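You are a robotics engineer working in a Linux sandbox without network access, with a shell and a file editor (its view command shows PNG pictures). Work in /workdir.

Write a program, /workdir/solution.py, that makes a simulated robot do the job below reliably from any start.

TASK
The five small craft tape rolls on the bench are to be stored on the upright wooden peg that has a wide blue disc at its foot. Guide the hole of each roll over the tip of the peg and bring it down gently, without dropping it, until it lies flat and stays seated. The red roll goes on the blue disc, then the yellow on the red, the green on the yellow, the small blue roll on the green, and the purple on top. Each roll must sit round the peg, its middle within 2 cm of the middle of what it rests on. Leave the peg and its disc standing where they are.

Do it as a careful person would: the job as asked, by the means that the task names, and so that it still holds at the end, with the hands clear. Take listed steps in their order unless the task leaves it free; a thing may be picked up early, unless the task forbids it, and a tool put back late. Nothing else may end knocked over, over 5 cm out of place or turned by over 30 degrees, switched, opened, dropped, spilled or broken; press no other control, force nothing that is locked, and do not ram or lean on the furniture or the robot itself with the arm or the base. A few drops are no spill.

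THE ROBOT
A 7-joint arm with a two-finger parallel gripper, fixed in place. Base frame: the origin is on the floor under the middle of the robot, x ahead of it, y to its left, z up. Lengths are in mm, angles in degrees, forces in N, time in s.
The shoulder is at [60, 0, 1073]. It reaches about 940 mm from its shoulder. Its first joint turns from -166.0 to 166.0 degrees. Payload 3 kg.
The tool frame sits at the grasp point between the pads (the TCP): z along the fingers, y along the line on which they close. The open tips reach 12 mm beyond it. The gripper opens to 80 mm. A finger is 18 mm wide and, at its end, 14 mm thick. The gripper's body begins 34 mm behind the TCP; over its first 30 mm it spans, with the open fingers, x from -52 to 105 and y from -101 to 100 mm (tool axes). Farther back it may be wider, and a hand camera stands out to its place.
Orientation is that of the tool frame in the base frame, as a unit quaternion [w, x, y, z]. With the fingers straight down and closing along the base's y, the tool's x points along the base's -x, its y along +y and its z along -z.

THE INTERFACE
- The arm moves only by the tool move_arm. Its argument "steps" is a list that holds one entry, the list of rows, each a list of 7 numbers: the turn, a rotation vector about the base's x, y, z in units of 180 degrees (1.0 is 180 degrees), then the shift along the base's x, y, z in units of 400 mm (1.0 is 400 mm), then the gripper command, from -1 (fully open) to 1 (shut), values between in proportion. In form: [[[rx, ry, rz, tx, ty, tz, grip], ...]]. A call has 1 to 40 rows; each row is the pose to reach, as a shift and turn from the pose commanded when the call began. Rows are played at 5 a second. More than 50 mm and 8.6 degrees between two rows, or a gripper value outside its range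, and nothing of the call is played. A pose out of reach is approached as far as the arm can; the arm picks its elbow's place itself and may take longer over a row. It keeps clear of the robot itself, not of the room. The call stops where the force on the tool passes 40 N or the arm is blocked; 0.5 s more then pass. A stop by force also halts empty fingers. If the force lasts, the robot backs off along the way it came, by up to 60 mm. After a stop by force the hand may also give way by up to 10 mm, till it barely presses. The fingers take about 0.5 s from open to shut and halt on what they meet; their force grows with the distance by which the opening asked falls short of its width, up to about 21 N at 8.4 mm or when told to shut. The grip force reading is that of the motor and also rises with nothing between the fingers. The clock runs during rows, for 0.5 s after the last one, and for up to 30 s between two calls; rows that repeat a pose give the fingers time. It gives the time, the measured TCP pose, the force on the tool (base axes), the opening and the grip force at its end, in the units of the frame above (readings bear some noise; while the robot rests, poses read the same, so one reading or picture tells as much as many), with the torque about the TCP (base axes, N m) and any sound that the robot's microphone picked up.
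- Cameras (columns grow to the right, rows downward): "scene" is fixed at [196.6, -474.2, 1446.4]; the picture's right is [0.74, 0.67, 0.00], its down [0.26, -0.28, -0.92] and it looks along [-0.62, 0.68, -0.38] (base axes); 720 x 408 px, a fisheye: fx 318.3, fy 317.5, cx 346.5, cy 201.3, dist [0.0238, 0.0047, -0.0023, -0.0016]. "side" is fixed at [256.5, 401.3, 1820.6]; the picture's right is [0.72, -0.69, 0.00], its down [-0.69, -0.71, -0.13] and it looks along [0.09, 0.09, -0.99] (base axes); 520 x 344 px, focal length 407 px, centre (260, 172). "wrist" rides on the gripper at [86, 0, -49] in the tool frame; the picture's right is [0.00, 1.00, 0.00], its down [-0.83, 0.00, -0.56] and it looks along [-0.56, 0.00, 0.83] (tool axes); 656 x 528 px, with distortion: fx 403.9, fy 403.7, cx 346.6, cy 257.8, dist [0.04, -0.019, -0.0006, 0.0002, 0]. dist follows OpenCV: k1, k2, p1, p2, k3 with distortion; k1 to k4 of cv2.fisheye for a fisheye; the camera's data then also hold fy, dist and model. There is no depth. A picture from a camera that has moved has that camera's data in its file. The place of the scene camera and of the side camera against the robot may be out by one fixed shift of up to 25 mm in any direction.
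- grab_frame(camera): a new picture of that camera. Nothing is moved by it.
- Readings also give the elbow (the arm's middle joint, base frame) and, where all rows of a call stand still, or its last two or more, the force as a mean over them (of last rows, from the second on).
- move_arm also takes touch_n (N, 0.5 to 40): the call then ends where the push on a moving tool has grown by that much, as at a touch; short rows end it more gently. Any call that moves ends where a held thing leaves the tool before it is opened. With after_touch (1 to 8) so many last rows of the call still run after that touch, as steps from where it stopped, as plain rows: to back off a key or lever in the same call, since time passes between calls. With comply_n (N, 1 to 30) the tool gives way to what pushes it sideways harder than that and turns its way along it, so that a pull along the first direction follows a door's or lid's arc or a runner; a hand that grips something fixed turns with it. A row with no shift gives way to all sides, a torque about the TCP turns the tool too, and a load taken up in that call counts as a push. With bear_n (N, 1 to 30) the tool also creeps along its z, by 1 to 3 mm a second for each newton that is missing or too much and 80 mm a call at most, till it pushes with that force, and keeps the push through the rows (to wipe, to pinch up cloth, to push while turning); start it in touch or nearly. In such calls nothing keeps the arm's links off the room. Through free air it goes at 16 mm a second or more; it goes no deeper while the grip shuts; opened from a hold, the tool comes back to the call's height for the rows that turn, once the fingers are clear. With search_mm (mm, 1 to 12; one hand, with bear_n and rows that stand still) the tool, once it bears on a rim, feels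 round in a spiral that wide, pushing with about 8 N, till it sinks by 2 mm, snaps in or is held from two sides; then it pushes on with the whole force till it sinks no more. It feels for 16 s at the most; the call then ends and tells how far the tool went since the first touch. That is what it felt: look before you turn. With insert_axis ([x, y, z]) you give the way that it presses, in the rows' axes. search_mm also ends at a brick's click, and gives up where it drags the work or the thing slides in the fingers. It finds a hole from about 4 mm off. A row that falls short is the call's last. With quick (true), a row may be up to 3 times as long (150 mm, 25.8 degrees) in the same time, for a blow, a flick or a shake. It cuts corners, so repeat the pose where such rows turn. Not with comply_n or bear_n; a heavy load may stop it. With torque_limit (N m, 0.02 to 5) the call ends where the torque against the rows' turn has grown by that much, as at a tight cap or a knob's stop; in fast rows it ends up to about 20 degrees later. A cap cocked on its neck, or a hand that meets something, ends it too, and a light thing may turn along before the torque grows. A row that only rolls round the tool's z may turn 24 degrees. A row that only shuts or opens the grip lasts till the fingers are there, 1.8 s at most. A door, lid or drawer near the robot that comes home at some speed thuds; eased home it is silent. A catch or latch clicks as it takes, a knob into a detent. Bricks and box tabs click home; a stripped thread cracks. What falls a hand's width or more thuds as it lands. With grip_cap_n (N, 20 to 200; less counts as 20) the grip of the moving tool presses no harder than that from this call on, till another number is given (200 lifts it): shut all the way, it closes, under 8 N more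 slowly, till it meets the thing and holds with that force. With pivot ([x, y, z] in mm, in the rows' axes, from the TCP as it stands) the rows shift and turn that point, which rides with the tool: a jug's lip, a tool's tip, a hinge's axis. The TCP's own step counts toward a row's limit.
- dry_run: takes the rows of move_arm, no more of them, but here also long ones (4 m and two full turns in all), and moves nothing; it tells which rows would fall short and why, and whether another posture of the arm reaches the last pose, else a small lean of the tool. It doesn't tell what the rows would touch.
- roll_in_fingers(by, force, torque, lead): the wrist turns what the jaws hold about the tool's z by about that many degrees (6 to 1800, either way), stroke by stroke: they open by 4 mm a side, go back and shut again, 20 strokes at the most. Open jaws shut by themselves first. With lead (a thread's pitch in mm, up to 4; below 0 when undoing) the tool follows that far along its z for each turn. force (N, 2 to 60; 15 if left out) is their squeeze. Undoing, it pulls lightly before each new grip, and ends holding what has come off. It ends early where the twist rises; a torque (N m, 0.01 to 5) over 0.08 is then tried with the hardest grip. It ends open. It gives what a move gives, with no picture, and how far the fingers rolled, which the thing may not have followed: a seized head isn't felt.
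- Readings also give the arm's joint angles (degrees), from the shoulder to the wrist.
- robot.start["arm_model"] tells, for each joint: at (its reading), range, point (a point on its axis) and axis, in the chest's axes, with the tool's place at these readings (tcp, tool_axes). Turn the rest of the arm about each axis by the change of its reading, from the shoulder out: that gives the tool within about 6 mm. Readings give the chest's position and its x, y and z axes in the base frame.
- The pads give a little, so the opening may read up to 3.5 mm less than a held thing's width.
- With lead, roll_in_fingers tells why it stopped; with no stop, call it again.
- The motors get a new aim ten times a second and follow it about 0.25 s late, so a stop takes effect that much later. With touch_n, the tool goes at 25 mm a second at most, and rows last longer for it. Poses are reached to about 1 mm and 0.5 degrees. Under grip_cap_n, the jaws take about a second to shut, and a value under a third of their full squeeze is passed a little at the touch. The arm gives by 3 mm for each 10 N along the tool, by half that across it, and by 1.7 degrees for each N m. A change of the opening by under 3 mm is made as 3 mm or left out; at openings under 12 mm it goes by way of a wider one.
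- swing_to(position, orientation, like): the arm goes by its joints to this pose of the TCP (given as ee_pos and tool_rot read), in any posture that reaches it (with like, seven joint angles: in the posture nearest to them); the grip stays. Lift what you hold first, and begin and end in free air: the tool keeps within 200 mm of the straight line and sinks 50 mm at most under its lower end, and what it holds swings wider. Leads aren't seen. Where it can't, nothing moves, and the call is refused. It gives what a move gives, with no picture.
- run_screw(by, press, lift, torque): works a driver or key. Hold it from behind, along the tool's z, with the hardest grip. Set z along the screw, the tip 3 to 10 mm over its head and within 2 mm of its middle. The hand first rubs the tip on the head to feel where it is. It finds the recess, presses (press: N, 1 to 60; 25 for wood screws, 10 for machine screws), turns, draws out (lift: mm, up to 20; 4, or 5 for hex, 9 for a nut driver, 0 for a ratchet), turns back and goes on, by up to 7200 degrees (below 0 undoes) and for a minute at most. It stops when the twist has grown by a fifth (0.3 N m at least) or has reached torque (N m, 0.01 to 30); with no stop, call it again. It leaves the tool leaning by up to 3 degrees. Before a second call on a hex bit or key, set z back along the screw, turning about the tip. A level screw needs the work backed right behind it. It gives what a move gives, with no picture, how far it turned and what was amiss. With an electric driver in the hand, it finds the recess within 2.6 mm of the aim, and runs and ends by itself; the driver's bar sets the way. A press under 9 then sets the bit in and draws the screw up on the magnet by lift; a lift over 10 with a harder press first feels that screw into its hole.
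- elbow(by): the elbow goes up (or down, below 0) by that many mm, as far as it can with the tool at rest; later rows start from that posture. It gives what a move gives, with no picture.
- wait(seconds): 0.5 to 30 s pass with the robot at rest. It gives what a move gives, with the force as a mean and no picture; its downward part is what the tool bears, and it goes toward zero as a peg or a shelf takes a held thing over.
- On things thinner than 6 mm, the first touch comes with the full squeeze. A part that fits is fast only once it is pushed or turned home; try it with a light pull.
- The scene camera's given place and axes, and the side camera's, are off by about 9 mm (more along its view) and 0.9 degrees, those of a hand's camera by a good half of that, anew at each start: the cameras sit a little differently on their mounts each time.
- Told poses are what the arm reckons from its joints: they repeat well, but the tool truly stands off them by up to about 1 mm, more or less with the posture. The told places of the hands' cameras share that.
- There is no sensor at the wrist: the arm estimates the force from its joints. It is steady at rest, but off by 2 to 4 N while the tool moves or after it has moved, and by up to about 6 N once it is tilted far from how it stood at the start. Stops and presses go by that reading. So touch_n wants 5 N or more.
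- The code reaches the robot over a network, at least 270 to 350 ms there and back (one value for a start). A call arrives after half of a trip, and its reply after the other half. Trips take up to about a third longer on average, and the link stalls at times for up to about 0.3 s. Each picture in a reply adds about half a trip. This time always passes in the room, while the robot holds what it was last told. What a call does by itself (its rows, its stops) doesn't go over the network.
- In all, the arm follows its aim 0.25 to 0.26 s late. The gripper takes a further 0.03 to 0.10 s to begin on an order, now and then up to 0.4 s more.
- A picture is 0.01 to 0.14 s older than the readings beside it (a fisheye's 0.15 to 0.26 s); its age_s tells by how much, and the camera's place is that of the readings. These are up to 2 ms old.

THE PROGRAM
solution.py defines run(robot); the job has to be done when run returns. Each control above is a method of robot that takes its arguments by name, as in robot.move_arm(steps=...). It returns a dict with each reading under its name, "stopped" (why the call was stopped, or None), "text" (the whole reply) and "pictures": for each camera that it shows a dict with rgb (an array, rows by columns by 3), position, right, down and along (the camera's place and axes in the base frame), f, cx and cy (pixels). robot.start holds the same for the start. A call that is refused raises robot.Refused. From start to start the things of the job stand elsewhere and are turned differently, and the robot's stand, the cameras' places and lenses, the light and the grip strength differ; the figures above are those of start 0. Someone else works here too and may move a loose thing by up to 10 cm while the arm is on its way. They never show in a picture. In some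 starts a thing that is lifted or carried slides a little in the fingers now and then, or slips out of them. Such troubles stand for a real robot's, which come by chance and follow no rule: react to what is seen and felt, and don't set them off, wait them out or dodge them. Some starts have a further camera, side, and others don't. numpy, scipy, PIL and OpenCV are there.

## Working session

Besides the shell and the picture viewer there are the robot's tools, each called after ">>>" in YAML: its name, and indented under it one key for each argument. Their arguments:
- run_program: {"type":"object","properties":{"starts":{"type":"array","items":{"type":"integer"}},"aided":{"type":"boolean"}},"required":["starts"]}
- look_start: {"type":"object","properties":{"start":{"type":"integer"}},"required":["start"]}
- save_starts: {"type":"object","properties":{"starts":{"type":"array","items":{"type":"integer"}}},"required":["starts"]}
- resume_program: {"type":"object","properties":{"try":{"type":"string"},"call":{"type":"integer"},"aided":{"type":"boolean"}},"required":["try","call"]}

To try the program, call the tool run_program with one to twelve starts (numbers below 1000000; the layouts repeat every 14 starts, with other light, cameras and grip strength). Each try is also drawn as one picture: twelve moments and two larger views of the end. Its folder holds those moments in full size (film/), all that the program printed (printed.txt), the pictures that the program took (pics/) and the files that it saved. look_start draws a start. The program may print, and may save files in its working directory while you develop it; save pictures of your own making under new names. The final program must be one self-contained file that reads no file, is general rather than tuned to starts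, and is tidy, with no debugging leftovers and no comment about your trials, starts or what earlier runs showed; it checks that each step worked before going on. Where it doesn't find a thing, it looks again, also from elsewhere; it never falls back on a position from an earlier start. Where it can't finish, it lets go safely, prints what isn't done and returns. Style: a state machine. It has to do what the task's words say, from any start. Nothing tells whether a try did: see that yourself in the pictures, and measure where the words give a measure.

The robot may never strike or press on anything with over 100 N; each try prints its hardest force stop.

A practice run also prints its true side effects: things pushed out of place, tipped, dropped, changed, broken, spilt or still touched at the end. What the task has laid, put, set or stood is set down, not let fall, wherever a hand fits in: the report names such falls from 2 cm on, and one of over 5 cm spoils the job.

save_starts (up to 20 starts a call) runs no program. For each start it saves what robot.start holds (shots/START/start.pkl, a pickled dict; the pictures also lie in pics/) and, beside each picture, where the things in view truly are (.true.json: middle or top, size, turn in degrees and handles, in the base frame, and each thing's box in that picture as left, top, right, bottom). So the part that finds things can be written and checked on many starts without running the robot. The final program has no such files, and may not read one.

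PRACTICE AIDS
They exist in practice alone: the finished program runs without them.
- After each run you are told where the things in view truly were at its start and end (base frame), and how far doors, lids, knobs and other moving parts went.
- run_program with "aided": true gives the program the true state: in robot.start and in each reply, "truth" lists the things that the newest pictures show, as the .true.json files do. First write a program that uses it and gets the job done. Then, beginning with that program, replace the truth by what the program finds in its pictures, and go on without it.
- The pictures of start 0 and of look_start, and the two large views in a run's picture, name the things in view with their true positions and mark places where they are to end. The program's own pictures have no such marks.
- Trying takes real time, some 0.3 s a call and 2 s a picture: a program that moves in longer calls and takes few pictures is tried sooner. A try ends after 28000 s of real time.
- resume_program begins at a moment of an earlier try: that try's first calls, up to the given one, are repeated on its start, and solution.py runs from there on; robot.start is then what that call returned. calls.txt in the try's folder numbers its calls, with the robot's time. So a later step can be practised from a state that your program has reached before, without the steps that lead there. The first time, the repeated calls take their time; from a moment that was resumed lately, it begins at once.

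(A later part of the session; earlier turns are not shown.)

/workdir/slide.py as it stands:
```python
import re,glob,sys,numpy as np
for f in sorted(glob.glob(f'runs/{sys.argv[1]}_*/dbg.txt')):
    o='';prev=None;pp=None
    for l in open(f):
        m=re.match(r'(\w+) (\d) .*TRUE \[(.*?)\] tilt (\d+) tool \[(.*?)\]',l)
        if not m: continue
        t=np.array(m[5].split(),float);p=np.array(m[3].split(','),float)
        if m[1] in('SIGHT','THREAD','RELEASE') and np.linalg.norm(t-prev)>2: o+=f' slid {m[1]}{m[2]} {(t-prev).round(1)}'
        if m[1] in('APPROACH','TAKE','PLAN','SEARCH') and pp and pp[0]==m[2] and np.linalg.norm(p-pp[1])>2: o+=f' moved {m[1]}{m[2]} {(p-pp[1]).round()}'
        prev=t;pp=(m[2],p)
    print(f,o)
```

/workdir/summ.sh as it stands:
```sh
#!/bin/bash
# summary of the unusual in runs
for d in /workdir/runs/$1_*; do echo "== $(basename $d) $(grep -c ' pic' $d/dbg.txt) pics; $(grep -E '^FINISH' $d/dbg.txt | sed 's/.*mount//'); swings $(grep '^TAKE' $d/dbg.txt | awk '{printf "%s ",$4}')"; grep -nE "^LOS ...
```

>>> run_program:
  starts: [9,10,11,12,13,14,15,16]
  aided: true

```text
start 9: the program ran to its end; ended at 249 s after 109 calls; force stops 0; side effects: none; picture: runs/008_start9/film.png
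truly, at the start (base frame, mm): craft tape roll middle [481.0, 467.0, 908.0], turned -27.0 degrees; blue ring middle [502.0, 601.0, 924.0], turned -135.0 degrees; craft tape roll middle [351.0, 556.0, 908.0], turned -3.0 degrees; craft tape roll middle [510.0, 335.0, 907.0], turned 81.0 degrees; craft tape roll middle [387.0, 661.0, 908.0], turned -58.0 degrees; craft tape roll middle [583.0, 417.0, 907.0], turned -98.0 degrees; badge blank middle [622.0, 283.0, 902.0], turned -45.0 degrees; stacking rings middle [502.0, 601.0, 967.0], turned -135.0 degrees
truly, at the end (base frame, mm): craft tape roll middle [501.0, 601.0, 942.0], turned -42.0 degrees; blue ring middle [502.0, 601.0, 924.0], turned -135.0 degrees; craft tape roll middle [500.0, 602.0, 957.0], turned 178.0 degrees; craft tape roll middle [501.0, 601.0, 972.0], turned 158.0 degrees; craft tape roll middle [502.0, 601.0, 987.0], turned -98.0 degrees; craft tape roll middle [501.0, 602.0, 1002.0], turned -98.0 degrees; stacking rings middle [502.0, 601.0, 967.0], turned -135.0 degrees; embossing roller pattern flap middle [224.0, 832.0, 938.0], turned to -0.0 degrees (shut 0.0, open 110.0); embossing roller platform middle [226.0, 834.0, 929.0], slid to 0.0 (shut 0.0, open 220.0); blue paint dish middle [622.0, 693.0, 906.0], turned -135.0 degrees; embossing roller crank middle [317.0, 899.0, 959.0], turned to 0.0 degrees (shut 0.0, open 840.0); embossing roller middle [304.0, 912.0, 945.0], turned -45.0 degrees; flat paint brush middle [631.0, 841.0, 987.0], turned -133.0 degrees; brush pot middle [615.0, 856.0, 948.0], turned -135.0 degrees; badge blank middle [622.0, 283.0, 902.0], turned -45.0 degrees
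truly, parts that move: badge press lever turns from 0 (shut) to 60 (open) degrees: -0 at the start, -0 to -0 on the way, -0 at the end; badge press die slides from 0 (shut) to 80 (open) mm: 0 at the start, 0 to 0 on the way, 0 at the end; badge press ram slides from 0 (shut) to 25 (open) mm: -0 at the start, -0 to -0 on the way, -0 at the end; embossing roller pattern flap turns from 0 (shut) to 110 (open) degrees: -0 at the start, -0 to -0 on the way, -0 at the end; embossing roller platform slides from 0 (shut) to 220 (open) mm: 0 at the start, 0 to 0 on the way, 0 at the end; embossing roller crank turns from 0 (shut) to 840 (open) degrees: 0 at the start, 0 to 0 on the way, 0 at the end; binding chest second drawer slides from 0 (shut) to 432 (open) mm: 0 at the start, 0 to 0 on the way, 0 at the end
Done: all five rolls are on the peg.

start 10: the program ran to its end; ended at 260 s after 110 calls; force stops 0; side effects: none; picture: runs/008_start10/film.png
truly, at the start (base frame, mm): craft tape roll middle [525.0, 194.0, 908.0], turned -99.0 degrees; blue ring middle [680.0, 120.0, 924.0], turned 180.0 degrees; craft tape roll middle [472.0, 310.0, 908.0], turned -102.0 degrees; craft tape roll middle [548.0, 77.0, 907.0], turned 96.0 degrees; craft tape roll middle [642.0, 283.0, 908.0], turned 152.0 degrees; craft tape roll middle [611.0, 0.0, 908.0], turned -88.0 degrees; stacking rings middle [680.0, 120.0, 967.0], turned -180.0 degrees; embossing roller pattern flap middle [647.0, 480.0, 938.0], turned to -0.0 degrees (shut 0.0, open 110.0); embossing roller platform middle [650.0, 480.0, 929.0], slid to 0.0 (shut 0.0, open 220.0); badge blank middle [540.0, -190.0, 902.0], turned -90.0 degrees
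truly, at the end (base frame, mm): craft tape roll middle [681.0, 121.0, 942.0], turned 4.0 degrees; blue ring middle [680.0, 120.0, 924.0], turned 180.0 degrees; craft tape roll middle [679.0, 121.0, 957.0], turned 62.0 degrees; craft tape roll middle [680.0, 120.0, 972.0], turned 104.0 degrees; craft tape roll middle [679.0, 120.0, 987.0], turned 152.0 degrees; craft tape roll middle [680.0, 120.0, 1002.0], turned -76.0 degrees; stacking rings middle [680.0, 120.0, 967.0], turned 180.0 degrees; badge blank middle [540.0, -190.0, 902.0], turned -90.0 degrees; blue paint dish middle [830.0, 100.0, 906.0], turned -180.0 degrees; badge press die middle [736.0, -240.0, 922.0], slid to 0.0 (shut 0.0, open 80.0); badge press lever middle [804.0, -258.0, 1144.0], turned to -0.0 degrees (shut 0.0, open 60.0); badge press ram middle [820.0, -240.0, 965.0], slid to -0.0 (shut 0.0, open 25.0); badge press middle [795.0, -240.0, 975.0], turned -90.0 degrees; flat paint brush middle [941.0, 198.0, 987.0], turned -178.0 degrees; acrylic paint bottle middle [993.0, -53.0, 947.0], turned -62.0 degrees; acrylic paint bottle middle [994.0, 55.0, 947.0], turned -81.0 degrees
truly, parts that move: embossing roller pattern flap turns from 0 (shut) to 110 (open) degrees: -0 at the start, -0 to -0 on the way, -0 at the end; embossing roller platform slides from 0 (shut) to 220 (open) mm: 0 at the start, 0 to 0 on the way, 0 at the end; embossing roller crank turns from 0 (shut) to 840 (open) degrees: 0 at the start, 0 to 0 on the way, 0 at the end; badge press lever turns from 0 (shut) to 60 (open) degrees: -0 at the start, -0 to -0 on the way, -0 at the end; badge press die slides from 0 (shut) to 80 (open) mm: 0 at the start, 0 to 0 on the way, 0 at the end; badge press ram slides from 0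 (shut) to 25 (open) mm: -0 at the start, -0 to -0 on the way, -0 at the end
Done: all five rolls are on the peg.

start 11: the program ran to its end; ended at 284 s after 118 calls; force stops 0; side effects: none; picture: runs/008_start11/film.png
truly, at the start (base frame, mm): craft tape roll middle [358.0, 495.0, 908.0], turned 179.0 degrees; blue ring middle [474.0, 559.0, 924.0], turned -135.0 degrees; craft tape roll middle [228.0, 542.0, 908.0], turned 152.0 degrees; craft tape roll middle [450.0, 406.0, 907.0], turned 111.0 degrees; craft tape roll middle [250.0, 659.0, 908.0], turned 46.0 degrees; craft tape roll middle [515.0, 462.0, 907.0], turned -152.0 degrees; badge blank middle [516.0, 318.0, 902.0], turned -45.0 degrees; stacking rings middle [474.0, 559.0, 967.0], turned -135.0 degrees
truly, at the end (base frame, mm): craft tape roll middle [474.0, 560.0, 942.0], turned -171.0 degrees; blue ring middle [474.0, 560.0, 924.0], turned -135.0 degrees; craft tape roll middle [473.0, 561.0, 957.0], turned -22.0 degrees; craft tape roll middle [474.0, 560.0, 972.0], turned 104.0 degrees; craft tape roll middle [474.0, 560.0, 987.0], turned -105.0 degrees; craft tape roll middle [474.0, 559.0, 1002.0], turned -139.0 degrees; badge blank middle [516.0, 318.0, 902.0], turned -45.0 degrees; stacking rings middle [474.0, 560.0, 967.0], turned -135.0 degrees; blue paint dish middle [594.0, 651.0, 906.0], turned -135.0 degrees; badge press die middle [768.0, 344.0, 922.0], slid to 0.0 (shut 0.0, open 80.0); badge press lever middle [829.0, 379.0, 1144.0], turned to -0.0 degrees (shut 0.0, open 60.0); badge press ram middle [827.0, 403.0, 965.0], slid to 0.0 (shut 0.0, open 25.0); badge press middle [810.0, 385.0, 975.0], turned -45.0 degrees; comb binder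 comb lever middle [888.0, 334.0, 1018.0], turned to 0.0 degrees (shut 0.0, open 50.0); flat paint brush middle [603.0, 798.0, 987.0], turned -133.0 degrees; binding chest top drawer middle [747.0, 294.0, 779.0], slid to 0.0 (shut 0.0, open 432.0)
truly, parts that move: badge press lever turns from 0 (shut) to 60 (open) degrees: -0 at the start, -0 to -0 on the way, -0 at the end; badge press die slides from 0 (shut) to 80 (open) mm: 0 at the start, 0 to 0 on the way, 0 at the end; badge press ram slides from 0 (shut) to 25 (open) mm: 0 at the start, 0 to 0 on the way, 0 at the end; embossing roller pattern flap turns from 0 (shut) to 110 (open) degrees: -0 at the start, -0 to -0 on the way, -0 at the end; embossing roller platform slides from 0 (shut) to 220 (open) mm: 0 at the start, 0 to 0 on the way, 0 at the end; embossing roller crank turns from 0 (shut) to 840 (open) degrees: 0 at the start, 0 to 0 on the way, 0 at the end; binding chest top drawer slides from 0 (shut) to 432 (open) mm: 0 at the start, 0 to 0 on the way, 0 at the end; binding chest second drawer slides from 0 (shut) to 432 (open) mm: 0 at the start, 0 to 0 on the way, 0 at the end
Done: all five rolls are on the peg.

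start 12: the program ran to its end; ended at 266 s after 113 calls; force stops 0; side effects: none; picture: runs/008_start12/film.png
truly, at the start (base frame, mm): craft tape roll middle [342.0, 412.0, 908.0], turned -52.0 degrees; blue ring middle [509.0, 523.0, 924.0], turned -135.0 degrees; craft tape roll middle [279.0, 476.0, 908.0], turned -171.0 degrees; craft tape roll middle [423.0, 330.0, 907.0], turned 21.0 degrees; craft tape roll middle [298.0, 641.0, 908.0], turned 71.0 degrees; craft tape roll middle [416.0, 453.0, 907.0], turned -67.0 degrees
truly, at the end (base frame, mm): craft tape roll middle [509.0, 523.0, 942.0], turned 26.0 degrees; blue ring middle [509.0, 523.0, 924.0], turned -135.0 degrees; craft tape roll middle [509.0, 524.0, 957.0], turned -112.0 degrees; craft tape roll middle [509.0, 524.0, 972.0], turned 83.0 degrees; craft tape roll middle [509.0, 524.0, 987.0], turned -80.0 degrees; craft tape roll middle [508.0, 524.0, 1002.0], turned -50.0 degrees; stacking rings middle [509.0, 523.0, 967.0], turned -135.0 degrees; blue paint dish middle [629.0, 615.0, 906.0], turned -135.0 degrees; badge blank middle [552.0, 283.0, 902.0], turned -45.0 degrees; flat paint brush middle [638.0, 763.0, 987.0], turned -133.0 degrees; brush pot middle [622.0, 778.0, 948.0], turned -135.0 degrees; embossing roller pattern flap middle [154.0, 832.0, 938.0], turned to -0.0 degrees (shut 0.0, open 110.0); embossing roller platform middle [156.0, 834.0, 929.0], slid to 0.0 (shut 0.0, open 220.0); embossing roller crank middle [247.0, 899.0, 959.0], turned to 0.0 degrees (shut 0.0, open 840.0); embossing roller middle [233.0, 912.0, 945.0], turned -45.0 degrees
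truly, parts that move: embossing roller pattern flap turns from 0 (shut) to 110 (open) degrees: -0 at the start, -0 to -0 on the way, -0 at the end; badge press lever turns from 0 (shut) to 60 (open) degrees: -0 at the start, -0 to -0 on the way, -0 at the end; embossing roller platform slides from 0 (shut) to 220 (open) mm: 0 at the start, 0 to 0 on the way, 0 at the end; embossing roller crank turns from 0 (shut) to 840 (open) degrees: 0 at the start, 0 to 0 on the way, 0 at the end; badge press die slides from 0 (shut) to 80 (open) mm: 0 at the start, 0 to 0 on the way, 0 at the end; badge press ram slides from 0 (shut) to 25 (open) mm: 0 at the start, 0 to 0 on the way, 0 at the end
Done: all five rolls are on the peg.

start 13: the program ran to its end; ended at 247 s after 109 calls; force stops 0; side effects: none; picture: runs/008_start13/film.png
truly, at the start (base frame, mm): craft tape roll middle [394.0, 548.0, 907.0], turned 24.0 degrees; blue ring middle [467.0, 636.0, 924.0], turned -135.0 degrees; craft tape roll middle [281.0, 657.0, 908.0], turned -126.0 degrees; craft tape roll middle [513.0, 397.0, 907.0], turned -130.0 degrees; craft tape roll middle [383.0, 704.0, 908.0], turned 78.0 degrees; craft tape roll middle [612.0, 533.0, 907.0], turned -15.0 degrees; badge blank middle [587.0, 318.0, 902.0], turned -45.0 degrees
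truly, at the end (base frame, mm): craft tape roll middle [467.0, 637.0, 942.0], turned 13.0 degrees; blue ring middle [467.0, 636.0, 924.0], turned -135.0 degrees; craft tape roll middle [467.0, 635.0, 957.0], turned -134.0 degrees; craft tape roll middle [467.0, 637.0, 972.0], turned -104.0 degrees; craft tape roll middle [466.0, 637.0, 987.0], turned 80.0 degrees; craft tape roll middle [466.0, 636.0, 1002.0], turned -17.0 degrees; stacking rings middle [467.0, 636.0, 967.0], turned -135.0 degrees; embossing roller pattern flap middle [189.0, 868.0, 938.0], turned to -0.0 degrees (shut 0.0, open 110.0); embossing roller platform middle [191.0, 870.0, 929.0], slid to 0.0 (shut 0.0, open 220.0); blue paint dish middle [587.0, 728.0, 906.0], turned -135.0 degrees; embossing roller crank middle [282.0, 934.0, 959.0], turned to 0.0 degrees (shut 0.0, open 840.0); embossing roller middle [269.0, 948.0, 945.0], turned -45.0 degrees; flat paint brush middle [596.0, 876.0, 987.0], turned -133.0 degrees; brush pot middle [580.0, 891.0, 948.0], turned -135.0 degrees; badge blank middle [587.0, 318.0, 902.0], turned -45.0 degrees
truly, parts that move: badge press lever turns from 0 (shut) to 60 (open) degrees: -0 at the start, -0 to -0 on the way, -0 at the end; badge press die slides from 0 (shut) to 80 (open) mm: 0 at the start, 0 to 0 on the way, 0 at the end; badge press ram slides from 0 (shut) to 25 (open) mm: -0 at the start, -0 to -0 on the way, -0 at the end; embossing roller pattern flap turns from 0 (shut) to 110 (open) degrees: -0 at the start, -0 to -0 on the way, -0 at the end; embossing roller platform slides from 0 (shut) to 220 (open) mm: 0 at the start, 0 to 0 on the way, 0 at the end; embossing roller crank turns from 0 (shut) to 840 (open) degrees: 0 at the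 start, 0 to 0 on the way, 0 at the end; binding chest top drawer slides from 0 (shut) to 432 (open) mm: 0 at the start, 0 to 0 on the way, 0 at the end; binding chest second drawer slides from 0 (shut) to 432 (open) mm: 0 at the start, 0 to 0 on the way, 0 at the end
Done: all five rolls are on the peg.

start 14: the program ran to its end; ended at 228 s after 101 calls; force stops 0; side effects: none; picture: runs/008_start14/film.png
truly, at the start (base frame, mm): craft tape roll middle [350.0, 562.0, 908.0], turned 145.0 degrees; blue ring middle [467.0, 636.0, 924.0], turned -135.0 degrees; craft tape roll middle [294.0, 703.0, 908.0], turned -53.0 degrees; craft tape roll middle [432.0, 376.0, 908.0], turned 150.0 degrees; craft tape roll middle [471.0, 767.0, 908.0], turned -139.0 degrees; craft tape roll middle [513.0, 519.0, 908.0], turned -107.0 degrees; badge blank middle [587.0, 318.0, 902.0], turned -45.0 degrees
truly, at the end (base frame, mm): craft tape roll middle [474.0, 641.0, 942.0], turned 175.0 degrees; blue ring middle [474.0, 641.0, 924.0], turned -135.0 degrees; craft tape roll middle [475.0, 640.0, 957.0], turned -56.0 degrees; craft tape roll middle [474.0, 641.0, 972.0], turned -152.0 degrees; craft tape roll middle [526.0, 779.0, 908.0], turned -139.0 degrees; craft tape roll middle [513.0, 519.0, 908.0], turned -107.0 degrees; flat paint brush middle [596.0, 876.0, 987.0], turned -133.0 degrees; brush pot middle [580.0, 891.0, 948.0], turned -135.0 degrees; blue paint dish middle [587.0, 729.0, 906.0], turned -135.0 degrees; stacking rings middle [475.0, 641.0, 967.0], turned -135.0 degrees; acrylic paint bottle middle [700.0, 856.0, 947.0], turned -45.0 degrees; acrylic paint bottle middle [735.0, 813.0, 947.0], turned -36.0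 degrees; acrylic paint bottle middle [778.0, 778.0, 947.0], turned -27.0 degrees; embossing roller crank middle [282.0, 934.0, 959.0], turned to 0.0 degrees (shut 0.0, open 840.0); acrylic paint bottle middle [811.0, 736.0, 947.0], turned -17.0 degrees; embossing roller middle [269.0, 948.0, 945.0], turned -45.0 degrees
truly, parts that move: badge press lever turns from 0 (shut) to 60 (open) degrees: -0 at the start, -0 to -0 on the way, -0 at the end; badge press die slides from 0 (shut) to 80 (open) mm: 0 at the start, 0 to 0 on the way, 0 at the end; badge press ram slides from 0 (shut) to 25 (open) mm: -0 at the start, -0 to -0 on the way, -0 at the end; embossing roller pattern flap turns from 0 (shut) to 110 (open) degrees: -0 at the start, -0 to -0 on the way, -0 at the end; embossing roller platform slides from 0 (shut) to 220 (open) mm: 0 at the start, 0 to 0 on the way, 0 at the end; embossing roller crank turns from 0 (shut) to 840 (open) degrees: 0 at the start, 0 to 0 on the way, 0 at the end
Not done: the hand can't get at the blue roll. Not on the peg: blue, purple.

start 15: the program ran to its end; ended at 318 s after 129 calls; force stops 0; side effects: none; picture: runs/008_start15/film.png
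truly, at the start (base frame, mm): craft tape roll middle [485.0, 479.0, 908.0], turned 33.0 degrees; blue ring middle [549.0, 554.0, 924.0], turned -135.0 degrees; craft tape roll middle [363.0, 577.0, 908.0], turned 162.0 degrees; craft tape roll middle [430.0, 379.0, 907.0], turned 171.0 degrees; craft tape roll middle [551.0, 699.0, 908.0], turned 75.0 degrees; craft tape roll middle [648.0, 441.0, 907.0], turned -135.0 degrees
truly, at the end (base frame, mm): craft tape roll middle [548.0, 554.0, 942.0], turned 3.0 degrees; blue ring middle [549.0, 554.0, 924.0], turned -135.0 degrees; craft tape roll middle [549.0, 554.0, 957.0], turned 3.0 degrees; craft tape roll middle [549.0, 555.0, 972.0], turned -146.0 degrees; craft tape roll middle [548.0, 555.0, 987.0], turned 3.0 degrees; craft tape roll middle [548.0, 553.0, 1002.0], turned -123.0 degrees; badge blank middle [587.0, 318.0, 902.0], turned -45.0 degrees; stacking rings middle [549.0, 554.0, 967.0], turned -135.0 degrees; blue paint dish middle [669.0, 646.0, 906.0], turned -135.0 degrees; badge press die middle [843.0, 339.0, 922.0], slid to 0.0 (shut 0.0, open 80.0); badge press lever middle [904.0, 375.0, 1144.0], turned to -0.0 degrees (shut 0.0, open 60.0); badge press ram middle [902.0, 399.0, 965.0], slid to 0.0 (shut 0.0, open 25.0); badge press middle [885.0, 381.0, 975.0], turned -45.0 degrees; comb binder comb lever middle [959.0, 334.0, 1018.0], turned to 0.0 degrees (shut 0.0, open 50.0); binding chest top drawer middle [817.0, 294.0, 779.0], slid to 0.0 (shut 0.0, open 432.0); flat paint brush middle [678.0, 794.0, 987.0], turned -133.0 degrees
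truly, parts that move: badge press lever turns from 0 (shut) to 60 (open) degrees: -0 at the start, -0 to -0 on the way, -0 at the end; badge press die slides from 0 (shut) to 80 (open) mm: 0 at the start, 0 to 0 on the way, 0 at the end; badge press ram slides from 0 (shut) to 25 (open) mm: 0 at the start, 0 to 0 on the way, 0 at the end; binding chest top drawer slides from 0 (shut) to 432 (open) mm: 0 at the start, 0 to 0 on the way, 0 at the end; embossing roller pattern flap turns from 0 (shut) to 110 (open) degrees: -0 at the start, -0 to -0 on the way, -0 at the end; embossing roller platform slides from 0 (shut) to 220 (open) mm: 0 at the start, 0 to 0 on the way, 0 at the end; embossing roller crank turns from 0 (shut) to 840 (open) degrees: 0 at the start, 0 to 0 on the way, 0 at the end; comb binder comb lever turns from 0 (shut) to 50 (open) degrees: 0 at the start, 0 to 0 on the way, 0 at the end
Done: all five rolls are on the peg.

start 16: the program ran to its end; ended at 265 s after 113 calls; force stops 0; side effects: none; picture: runs/008_start16/film.png
truly, at the start (base frame, mm): craft tape roll middle [310.0, 527.0, 908.0], turned 38.0 degrees; blue ring middle [431.0, 672.0, 924.0], turned -135.0 degrees; craft tape roll middle [359.0, 610.0, 908.0], turned 48.0 degrees; craft tape roll middle [479.0, 546.0, 907.0], turned -43.0 degrees; craft tape roll middle [267.0, 796.0, 908.0], turned -80.0 degrees; craft tape roll middle [584.0, 603.0, 908.0], turned -179.0 degrees; badge blank middle [551.0, 354.0, 902.0], turned -45.0 degrees; badge press lever middle [786.0, 492.0, 1144.0], turned to -0.0 degrees (shut 0.0, open 60.0)
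truly, at the end (base frame, mm): craft tape roll middle [430.0, 672.0, 942.0], turned 65.0 degrees; blue ring middle [431.0, 672.0, 924.0], turned -135.0 degrees; craft tape roll middle [431.0, 672.0, 957.0], turned 40.0 degrees; craft tape roll middle [431.0, 673.0, 972.0], turned -164.0 degrees; craft tape roll middle [429.0, 673.0, 987.0], turned 156.0 degrees; craft tape roll middle [431.0, 672.0, 1002.0], turned 173.0 degrees; stacking rings middle [431.0, 672.0, 967.0], turned -135.0 degrees; embossing roller pattern flap middle [153.0, 903.0, 938.0], turned to -0.0 degrees (shut 0.0, open 110.0); blue paint dish middle [551.0, 764.0, 906.0], turned -135.0 degrees; embossing roller platform middle [155.0, 905.0, 929.0], slid to 0.0 (shut 0.0, open 220.0); embossing roller crank middle [247.0, 969.0, 959.0], turned to 0.0 degrees (shut 0.0, open 840.0); embossing roller middle [233.0, 983.0, 945.0], turned -45.0 degrees; flat paint brush middle [561.0, 912.0, 987.0], turned -133.0 degrees; brush pot middle [544.0, 926.0, 948.0], turned -135.0 degrees; badge blank middle [551.0, 354.0, 902.0], turned -45.0 degrees
truly, parts that move: badge press lever turns from 0 (shut) to 60 (open) degrees: -0 at the start, -0 to -0 on the way, -0 at the end; badge press die slides from 0 (shut) to 80 (open) mm: 0 at the start, 0 to 0 on the way, 0 at the end; badge press ram slides from 0 (shut) to 25 (open) mm: -0 at the start, -0 to -0 on the way, -0 at the end; embossing roller pattern flap turns from 0 (shut) to 110 (open) degrees: -0 at the start, -0 to -0 on the way, -0 at the end; embossing roller platform slides from 0 (shut) to 220 (open) mm: 0 at the start, 0 to 0 on the way, 0 at the end; embossing roller crank turns from 0 (shut) to 840 (open) degrees: 0 at the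 start, 0 to 0 on the way, 0 at the end
Done: all five rolls are on the peg.
```

```bash
cd /workdir && ./summ.sh 008; python3 slide.py 008; cut -c1-220 runs/008_start14/dbg.txt | tail -120
```

```text
== 008_start10 30 pics;  [2.94 2.86 3.47 0.51 0.25 0.03] z 900.8 cpu 9; swings -190 -264 -61 -315 -305 
== 008_start11 31 pics;  [ 2.8  -4.16 -5.52  0.19  0.47  0.27] z 899.3 cpu 10; swings -85 -274 -45 -300 -310 
139:BLOCKED 2 swing -111  TRUE [450.0, 406.0, 907.0] tilt 0 tool [-46.7   0.6  49. ] 
== 008_start12 32 pics;  [ 0.07  1.78  0.37 -0.68 -0.08 -0.32] z 899.8 cpu 9; swings -155 -145 -125 -300 -90 
== 008_start13 30 pics;  [-0.76 -2.02  1.55  0.4   0.14  0.27] z 898.5 cpu 12; swings -295 -310 -80 -70 -40 
== 008_start14 26 pics; ; swings -105 -310 -115 -25 -25 
193:BLOCKED 3 swing -25  TRUE [526.0, 779.0, 908.0] tilt 0 tool [-12.2  -0.4  17. ] 
214:BLOCKED 3 swing -25  TRUE [526.0, 779.0, 908.0] tilt 0 tool [-11.9  -1.1  16.8] 
218:GIVE_UP 3 swing -25  TRUE [526.0, 779.0, 908.0] tilt 0 tool [-126.7   -0.8  114.2] 
== 008_start15 34 pics;  [-0.33  0.31  6.58  0.41  0.36  0.34] z 899.1 cpu 17; swings -25 -285 -111 -9 -40 -305 
189:LAY_DOWN 3 swing -9 hold [-2.9 -0.   9.4] 30 TRUE [551.0, 699.0, 908.0] tilt 0 tool [-2.   0.7  8.3] 
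== 008_start16 31 pics;  [-0.77  1.91 -8.89  0.23  0.19 -0.33] z 899.4 cpu 9; swings -100 -50 -300 -320 -35 
== 008_start9 30 pics;  [-0.77 -1.93 -7.37  0.04  0.28  0.18] z 899.3 cpu 11; swings -35 -260 -130 -25 -55 
runs/008_start10/dbg.txt 
runs/008_start11/dbg.txt 
runs/008_start12/dbg.txt  slid SIGHT1 [-1.9 -0.6  0.4]
runs/008_start13/dbg.txt 
runs/008_start14/dbg.txt  moved PLAN3 [55. 12.  0.]
runs/008_start15/dbg.txt  moved PLAN3 [-130.  -85.    0.]
runs/008_start16/dbg.txt 
runs/008_start9/dbg.txt 
CARRY 1 swing -310 hold [-3.8  0.   9.3] 50 TRUE [294.0, 703.0, 908.0] tilt 0 tool [-2.2  0.4  8.8] 
    #41 t=94 [296.7, 697.7, 1078.8] w 43.2 q [64, 23, 1, 96, 61, 46, 85] F [1.1, 1.8, -1.3] 
    #42 t=98 [493.1, 587.7, 1078.5] w 43.2 q [59, 28, -14, 83, 36, 64, 96] F [-0.3, 1.3, 0.3] 
SIGHT 1 swing -296 hold [-3.8  0.   9.3] 50 TRUE [492.0, 589.0, 1070.0] tilt 23 tool [-2.4 -0.4  8.3] 
    #43 pic
       find_held yellow [ 492.1  588.5 1068. ] lean 22 score 0.85
       find_disc [466.9 635.6 923.5] lean 0 score 0.97
       find_tip [ 467.1  635.5 1027.8]
ALIGN 1 swing -296 hold [-3.7 -0.5  9.8] 49 TRUE [492.0, 589.0, 1070.0] tilt 23 tool [-2.4 -0.4  8.3] 
    #44 t=100 [469.9, 630.9, 1059.5] w 43.2 q [52, 30, -4, 87, 60, 58, 80] F [0.9, 3.0, 1.1] 
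    #45 pic
       find_held yellow [ 467.4  635.2 1050.2] lean 2 score 0.99
THREAD 1 swing -300 hold [-3.7 -0.5  9.8] 49 TRUE [467.0, 636.0, 1052.0] tilt 0 tool [-2.  -0.3  9.3] 
    #46 t=106 [469.7, 630.4, 967.7] w 43.2 q [51, 36, -2, 89, 64, 53, 71] F [1.2, 1.9, 2.6] 
    #47 t=108 [469.8, 630.7, 964.6] w 43.2 q [52, 37, -3, 89, 66, 53, 71] F [0.5, 0.9, 1.3] stopped in row 3: TOUCH
RELEASE 1 swing -300 hold [-3.7 -0.5  9.8] 49 TRUE [467.0, 635.0, 957.0] tilt 0 tool [-2.6 -0.5  8.8] 
    #48 t=109 [469.7, 630.7, 964.6] w 58.3 q [52, 37, -3, 89, 66, 53, 71] F [0.5, 1.0, 0.9] mean force: [0.39, 0.86, 0.82]
    #49 t=112 [469.6, 630.9, 1078.6] w 58.3 q [52, 29, -4, 86, 59, 59, 82] F [1.6, 0.6, -1.5] 
INSPECT 1 swing -300  TRUE [467.0, 635.0, 957.0] tilt 0 tool [-90.   -0.8  81.9] 
    #50 t=114 [497.0, 495.3, 1078.5] w 58.3 q [42, 12, -4, 114, 80, 54, 65] F [0.3, 3.7, 0.6] 
    #51 pic
       find_disc [466.5 636.5 923.5] lean 0 score 0.89
NEXT_ROLL 1 swing -306  TRUE [467.0, 635.0, 957.0] tilt 0 tool [-40.2   0.4 183.2] 
PLAN 2 swing -306  TRUE [432.0, 376.0, 908.0] tilt 0 tool [-198.9  -88.7  -10.7] mount [-3.07  8.74 -9.02 -0.67 -0.29  0.7 ] z 898.9 cpu 5
HOVER 2 swing -306  TRUE [432.0, 376.0, 908.0] tilt 0 tool [-198.9  -88.7  -10.7] 
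    #52 t=120 [426.5, 386.1, 1078.6] w 58.3 q [47, 33, 8, 73, -18, 126, -16] F [-1.9, 2.0, -1.4] 
    #53 t=122 [430.6, 380.3, 1079.0] w 58.3 q [47, 16, 14, 101, -39, 101, -42] F [-1.7, 2.1, -1.4] 
    #54 pic
       find_disc None
       find_roll green [432.2 375.  906.2] lean 0 score 1.00
APPROACH 2 swing -115  TRUE [432.0, 376.0, 908.0] tilt 0 tool [-1.280e+02  1.000e-01  1.135e+02] 
    #55 t=128 [429.7, 380.6, 985.4] w 58.3 q [47, 22, 14, 106, -40, 92, -36] F [0.5, 1.7, 1.7] 
    #56 t=131 [430.5, 380.3, 951.4] w 58.3 q [47, 24, 14, 107, -41, 89, -33] F [-0.9, 1.8, 2.9] 
    #57 pic
       find_disc None
       find_roll green [432.4 375.3 906.9] lean 0 score 0.94
TAKE 2 swing -115  TRUE [432.0, 376.0, 908.0] tilt 0 tool [-30.4   0.   31.4] 
    #58 t=134 [430.4, 380.4, 951.6] w 58.3 q [47, 24, 14, 107, -41, 89, -33] F [-0.7, 1.7, 3.1] 
    #59 t=137 [430.1, 380.3, 914.5] w 58.3 q [47, 28, 14, 107, -42, 86, -31] F [-1.3, 3.6, 3.0] stopped in row 12: TOUCH
    #60 t=138 [430.5, 379.5, 915.5] w 58.3 q [47, 28, 14, 107, -42, 86, -31] F [-1.3, 4.2, 0.4] 
    #61 t=140 [430.8, 379.6, 915.6] w 43.4 q [47, 28, 13, 107, -42, 87, -31] F [-1.4, 3.1, -0.2] mean force: [-1.47, 3.21, 0.0]
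CARRY 2 swing -115 hold [-4.2 -0.   9.4] 50 TRUE [432.0, 376.0, 908.0] tilt 0 tool [-3.4  0.1  7.8] 
    #62 t=143 [430.7, 379.6, 1078.8] w 43.4 q [46, 16, 15, 101, -39, 101, -42] F [-0.8, 1.9, -0.1] 
    #63 t=146 [413.3, 648.3, 1078.6] w 43.4 q [50, 35, 26, 73, -43, 76, -85] F [-1.4, 0.9, 0.8] 
SIGHT 2 swing -74 hold [-4.2 -0.   9.4] 50 TRUE [414.0, 649.0, 1070.0] tilt 23 tool [-3.4 -0.9  7.9] 
    #64 pic
       find_held green [ 413.7  648.3 1068.5] lean 22 score 1.00
       find_disc [466.3 636.  923. ] lean 0 score 0.96
       find_tip [ 466.   636.4 1027.9]
ALIGN 2 swing -74 hold [-4.2 -0.1  9.2] 49 TRUE [414.0, 649.0, 1070.0] tilt 23 tool [-3.4 -0.9  7.9] 
    #65 t=149 [462.1, 636.7, 1059.0] w 43.4 q [56, 36, 17, 78, -64, 73, -74] F [-1.6, 1.3, 1.7] 
    #66 pic
       find_held green [ 466.1  636.  1050. ] lean 1 score 0.97
THREAD 2 swing -70 hold [-4.2 -0.1  9.2] 49 TRUE [466.0, 636.0, 1051.0] tilt 0 tool [-3.6 -0.2  8.2] 
    #67 t=155 [462.4, 636.9, 979.9] w 43.4 q [56, 41, 15, 80, -66, 69, -68] F [-0.5, 2.5, 3.5] stopped in row 21: TOUCH
RELEASE 2 swing -71 hold [-4.2 -0.1  9.2] 49 TRUE [466.0, 636.0, 972.0] tilt 0 tool [-3.7  0.1  7.9] 
    #68 t=156 [462.5, 636.9, 979.9] w 58.3 q [56, 41, 15, 80, -66, 69, -68] F [-0.3, 3.2, 3.0] mean force: [-0.31, 2.85, 2.93]
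    #69 t=159 [462.2, 636.8, 1079.1] w 58.3 q [56, 35, 17, 77, -63, 74, -76] F [-2.2, 1.0, 0.9] 
INSPECT 2 swing -71  TRUE [466.0, 636.0, 972.0] tilt 0 tool [-79.6   0.1  71.8] 
    #70 t=161 [326.3, 604.8, 1078.8] w 58.3 q [58, 12, 19, 114, -82, 57, -65] F [0.1, 2.3, 1.3] 
    #71 pic
       find_disc [467.4 636.1 923.7] lean 0 score 0.82
NEXT_ROLL 2 swing -54  TRUE [466.0, 636.0, 972.0] tilt 0 tool [-26.7  -0.4 176.6] 
PLAN 3 swing -54  TRUE [471.0, 767.0, 908.0] tilt 0 tool [ -66.4 -127.5  236.1] mount [-3.18  8.85 -9.03 -0.66 -0.27  0.7 ] z 898.9 cpu 7
HOVER 3 swing -54  TRUE [471.0, 767.0, 908.0] tilt 0 tool [ -66.4 -127.5  236.1] 
    #72 t=164 [469.2, 763.5, 1079.6] w 58.3 q [47, 55, 34, 48, -41, 56, -151] F [0.7, -0.2, -0.3] 
    #73 pic
       find_disc None
       find_roll blue [470.9 765.7 905.1] lean 0 score 0.97
APPROACH 3 swing -14  TRUE [471.0, 767.0, 908.0] tilt 0 tool [-81.6  -0.4 151. ] 
    #74 t=171 [468.5, 763.6, 985.3] w 58.3 q [46, 58, 31, 57, -44, 45, -146] F [0.8, 1.2, 3.1] 
    #75 t=173 [469.3, 763.3, 952.1] w 58.3 q [46, 60, 30, 58, -45, 42, -145] F [1.0, -0.6, 2.1] 
    #76 pic
       find_disc None
       find_roll blue [525.4 777.7 906.2] lean 0 score 1.00
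PLAN 3 swing -14  TRUE [526.0, 779.0, 908.0] tilt 0 tool [21.1 31.7 62.9] mount [-3.17  8.87 -9.08 -0.65 -0.28  0.72] z 898.9 cpu 8
HOVER 3 swing -14  TRUE [526.0, 779.0, 908.0] tilt 0 tool [21.1 31.7 62.9] 
    #77 t=177 [520.5, 774.9, 1079.3] w 58.3 q [52, 56, 18, 49, -56, 39, -125] F [-0.8, 1.9, 0.3] 
    #78 pic
       find_disc None
       find_roll blue [526.3 778.1 904.2] lean 0 score 1.00
APPROACH 3 swing -25  TRUE [526.0, 779.0, 908.0] tilt 0 tool [-126.8   -0.6  115.4] 
    #79 t=184 [520.5, 775.2, 985.5] w 58.3 q [54, 61, 13, 52, -60, 32, -116] F [-1.0, 1.3, 3.0] 
    #80 t=186 [520.7, 775.3, 952.2] w 58.3 q [54, 64, 12, 51, -61, 30, -114] F [-0.3, 0.9, 2.5] 
    #81 pic
       find_disc None
       find_roll blue [526.1 778.1 906.3] lean 0 score 1.00
TAKE 3 swing -25  TRUE [526.0, 779.0, 908.0] tilt 0 tool [-29.7  -0.2  33.4] 
    #82 t=188 [521.4, 775.5, 952.2] w 58.3 q [54, 64, 12, 50, -61, 30, -114] F [0.3, 1.5, 2.9] 
    #83 t=191 [521.4, 775.5, 925.8] w 58.6 q [55, 67, 10, 49, -62, 28, -112] F [-0.7, 1.7, 2.9] the wrist leant on something, up to 21 N stopped in row 10: TOUCH
    #84 t=193 [521.1, 775.2, 928.7] w 58.3 q [55, 66, 10, 50, -62, 28, -112] F [0.6, 0.5, 0.3] 
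    #85 t=194 [521.2, 775.2, 926.0] w 58.3 q [55, 67, 10, 49, -62, 28, -112] F [1.5, 2.9, 2.1] stopped in row 4: TOUCH
    #86 t=196 [522.0, 775.7, 928.3] w 58.3 q [55, 67, 11, 49, -62, 29, -113] F [0.1, 0.7, -0.3] 
BLOCKED 3 swing -25  TRUE [526.0, 779.0, 908.0] tilt 0 tool [-12.2  -0.4  17. ] 
    #87 t=198 [521.9, 775.7, 928.3] w 58.3 q [55, 67, 11, 49, -62, 29, -113] F [-0.1, 1.1, -0.7] mean force: [0.0, 0.89, -0.46]
    #88 t=201 [522.0, 775.1, 1079.2] w 58.3 q [53, 56, 17, 49, -54, 39, -125] F [0.0, 1.8, -0.6] 
PLAN 3 swing -25  TRUE [526.0, 779.0, 908.0] tilt 0 tool [-127.2   -0.5  114.7] mount [-3.08  8.76 -9.22 -0.67 -0.29  0.72] z 898.9 cpu 9
HOVER 3 swing -25  TRUE [526.0, 779.0, 908.0] tilt 0 tool [-127.2   -0.5  114.7] 
    #89 t=202 [522.1, 775.1, 1078.9] w 58.3 q [53, 56, 17, 49, -54, 39, -125] F [0.2, 1.6, -0.4] 
    #90 pic
       find_disc None
       find_roll blue [526.3 778.  905.1] lean 0 score 1.00
APPROACH 3 swing -25  TRUE [526.0, 779.0, 908.0] tilt 0 tool [-127.    -0.5  114.4] 
    #91 t=209 [522.2, 775.5, 986.0] w 58.3 q [54, 61, 12, 51, -58, 32, -117] F [-0.2, 1.6, 1.1] 
    #92 t=211 [522.5, 775.6, 951.1] w 58.3 q [54, 64, 11, 50, -60, 30, -115] F [-1.2, 0.4, 1.5] 
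    #93 pic
       find_disc None
       find_roll blue [526.  777.9 906.4] lean 0 score 1.00
TAKE 3 swing -25  TRUE [526.0, 779.0, 908.0] tilt 0 tool [-29.8  -0.7  31.5] 
    #94 t=214 [522.4, 775.3, 951.8] w 58.3 q [54, 64, 11, 50, -60, 30, -115] F [-0.4, -0.2, 1.4] 
    #95 t=216 [522.8, 775.3, 926.1] w 58.3 q [55, 67, 10, 49, -60, 28, -113] F [-0.7, 0.2, 1.6] stopped in row 9: TOUCH
    #96 t=218 [523.0, 775.1, 928.8] w 58.3 q [55, 67, 10, 49, -60, 29, -114] F [1.6, 0.7, 0.4] 
    #97 t=220 [522.6, 775.2, 925.7] w 58.6 q [55, 67, 10, 49, -60, 29, -114] F [-1.1, 0.6, 3.3] stopped in row 5: TOUCH
    #98 t=221 [522.4, 775.2, 927.9] w 58.3 q [55, 67, 10, 49, -60, 28, -113] F [0.0, 1.2, 0.5] 
BLOCKED 3 swing -25  TRUE [526.0, 779.0, 908.0] tilt 0 tool [-11.9  -1.1  16.8] 
    #99 t=223 [522.4, 775.2, 927.9] w 58.3 q [55, 67, 10, 49, -60, 28, -113] F [-0.4, 1.1, 0.6] mean force: [-0.3, 0.94, 0.63]
    #100 t=226 [522.5, 774.9, 1078.5] w 58.3 q [53, 56, 16, 49, -53, 38, -125] F [-0.5, 1.5, 0.3] 
PLAN 3 swing -25  TRUE [526.0, 779.0, 908.0] tilt 0 tool [-126.7   -0.8  114.2] mount [-3.07  8.72 -9.24 -0.68 -0.29  0.72] z 898.9 cpu 11
GIVE_UP 3 swing -25  TRUE [526.0, 779.0, 908.0] tilt 0 tool [-126.7   -0.8  114.2] 
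    #101 t=228 [522.6, 774.9, 1078.5] w 58.3 q [53, 56, 16, 49, -53, 38, -125] F [-0.7, 1.8, 0.2] mean force: [-0.66, 1.92, 0.39]
```

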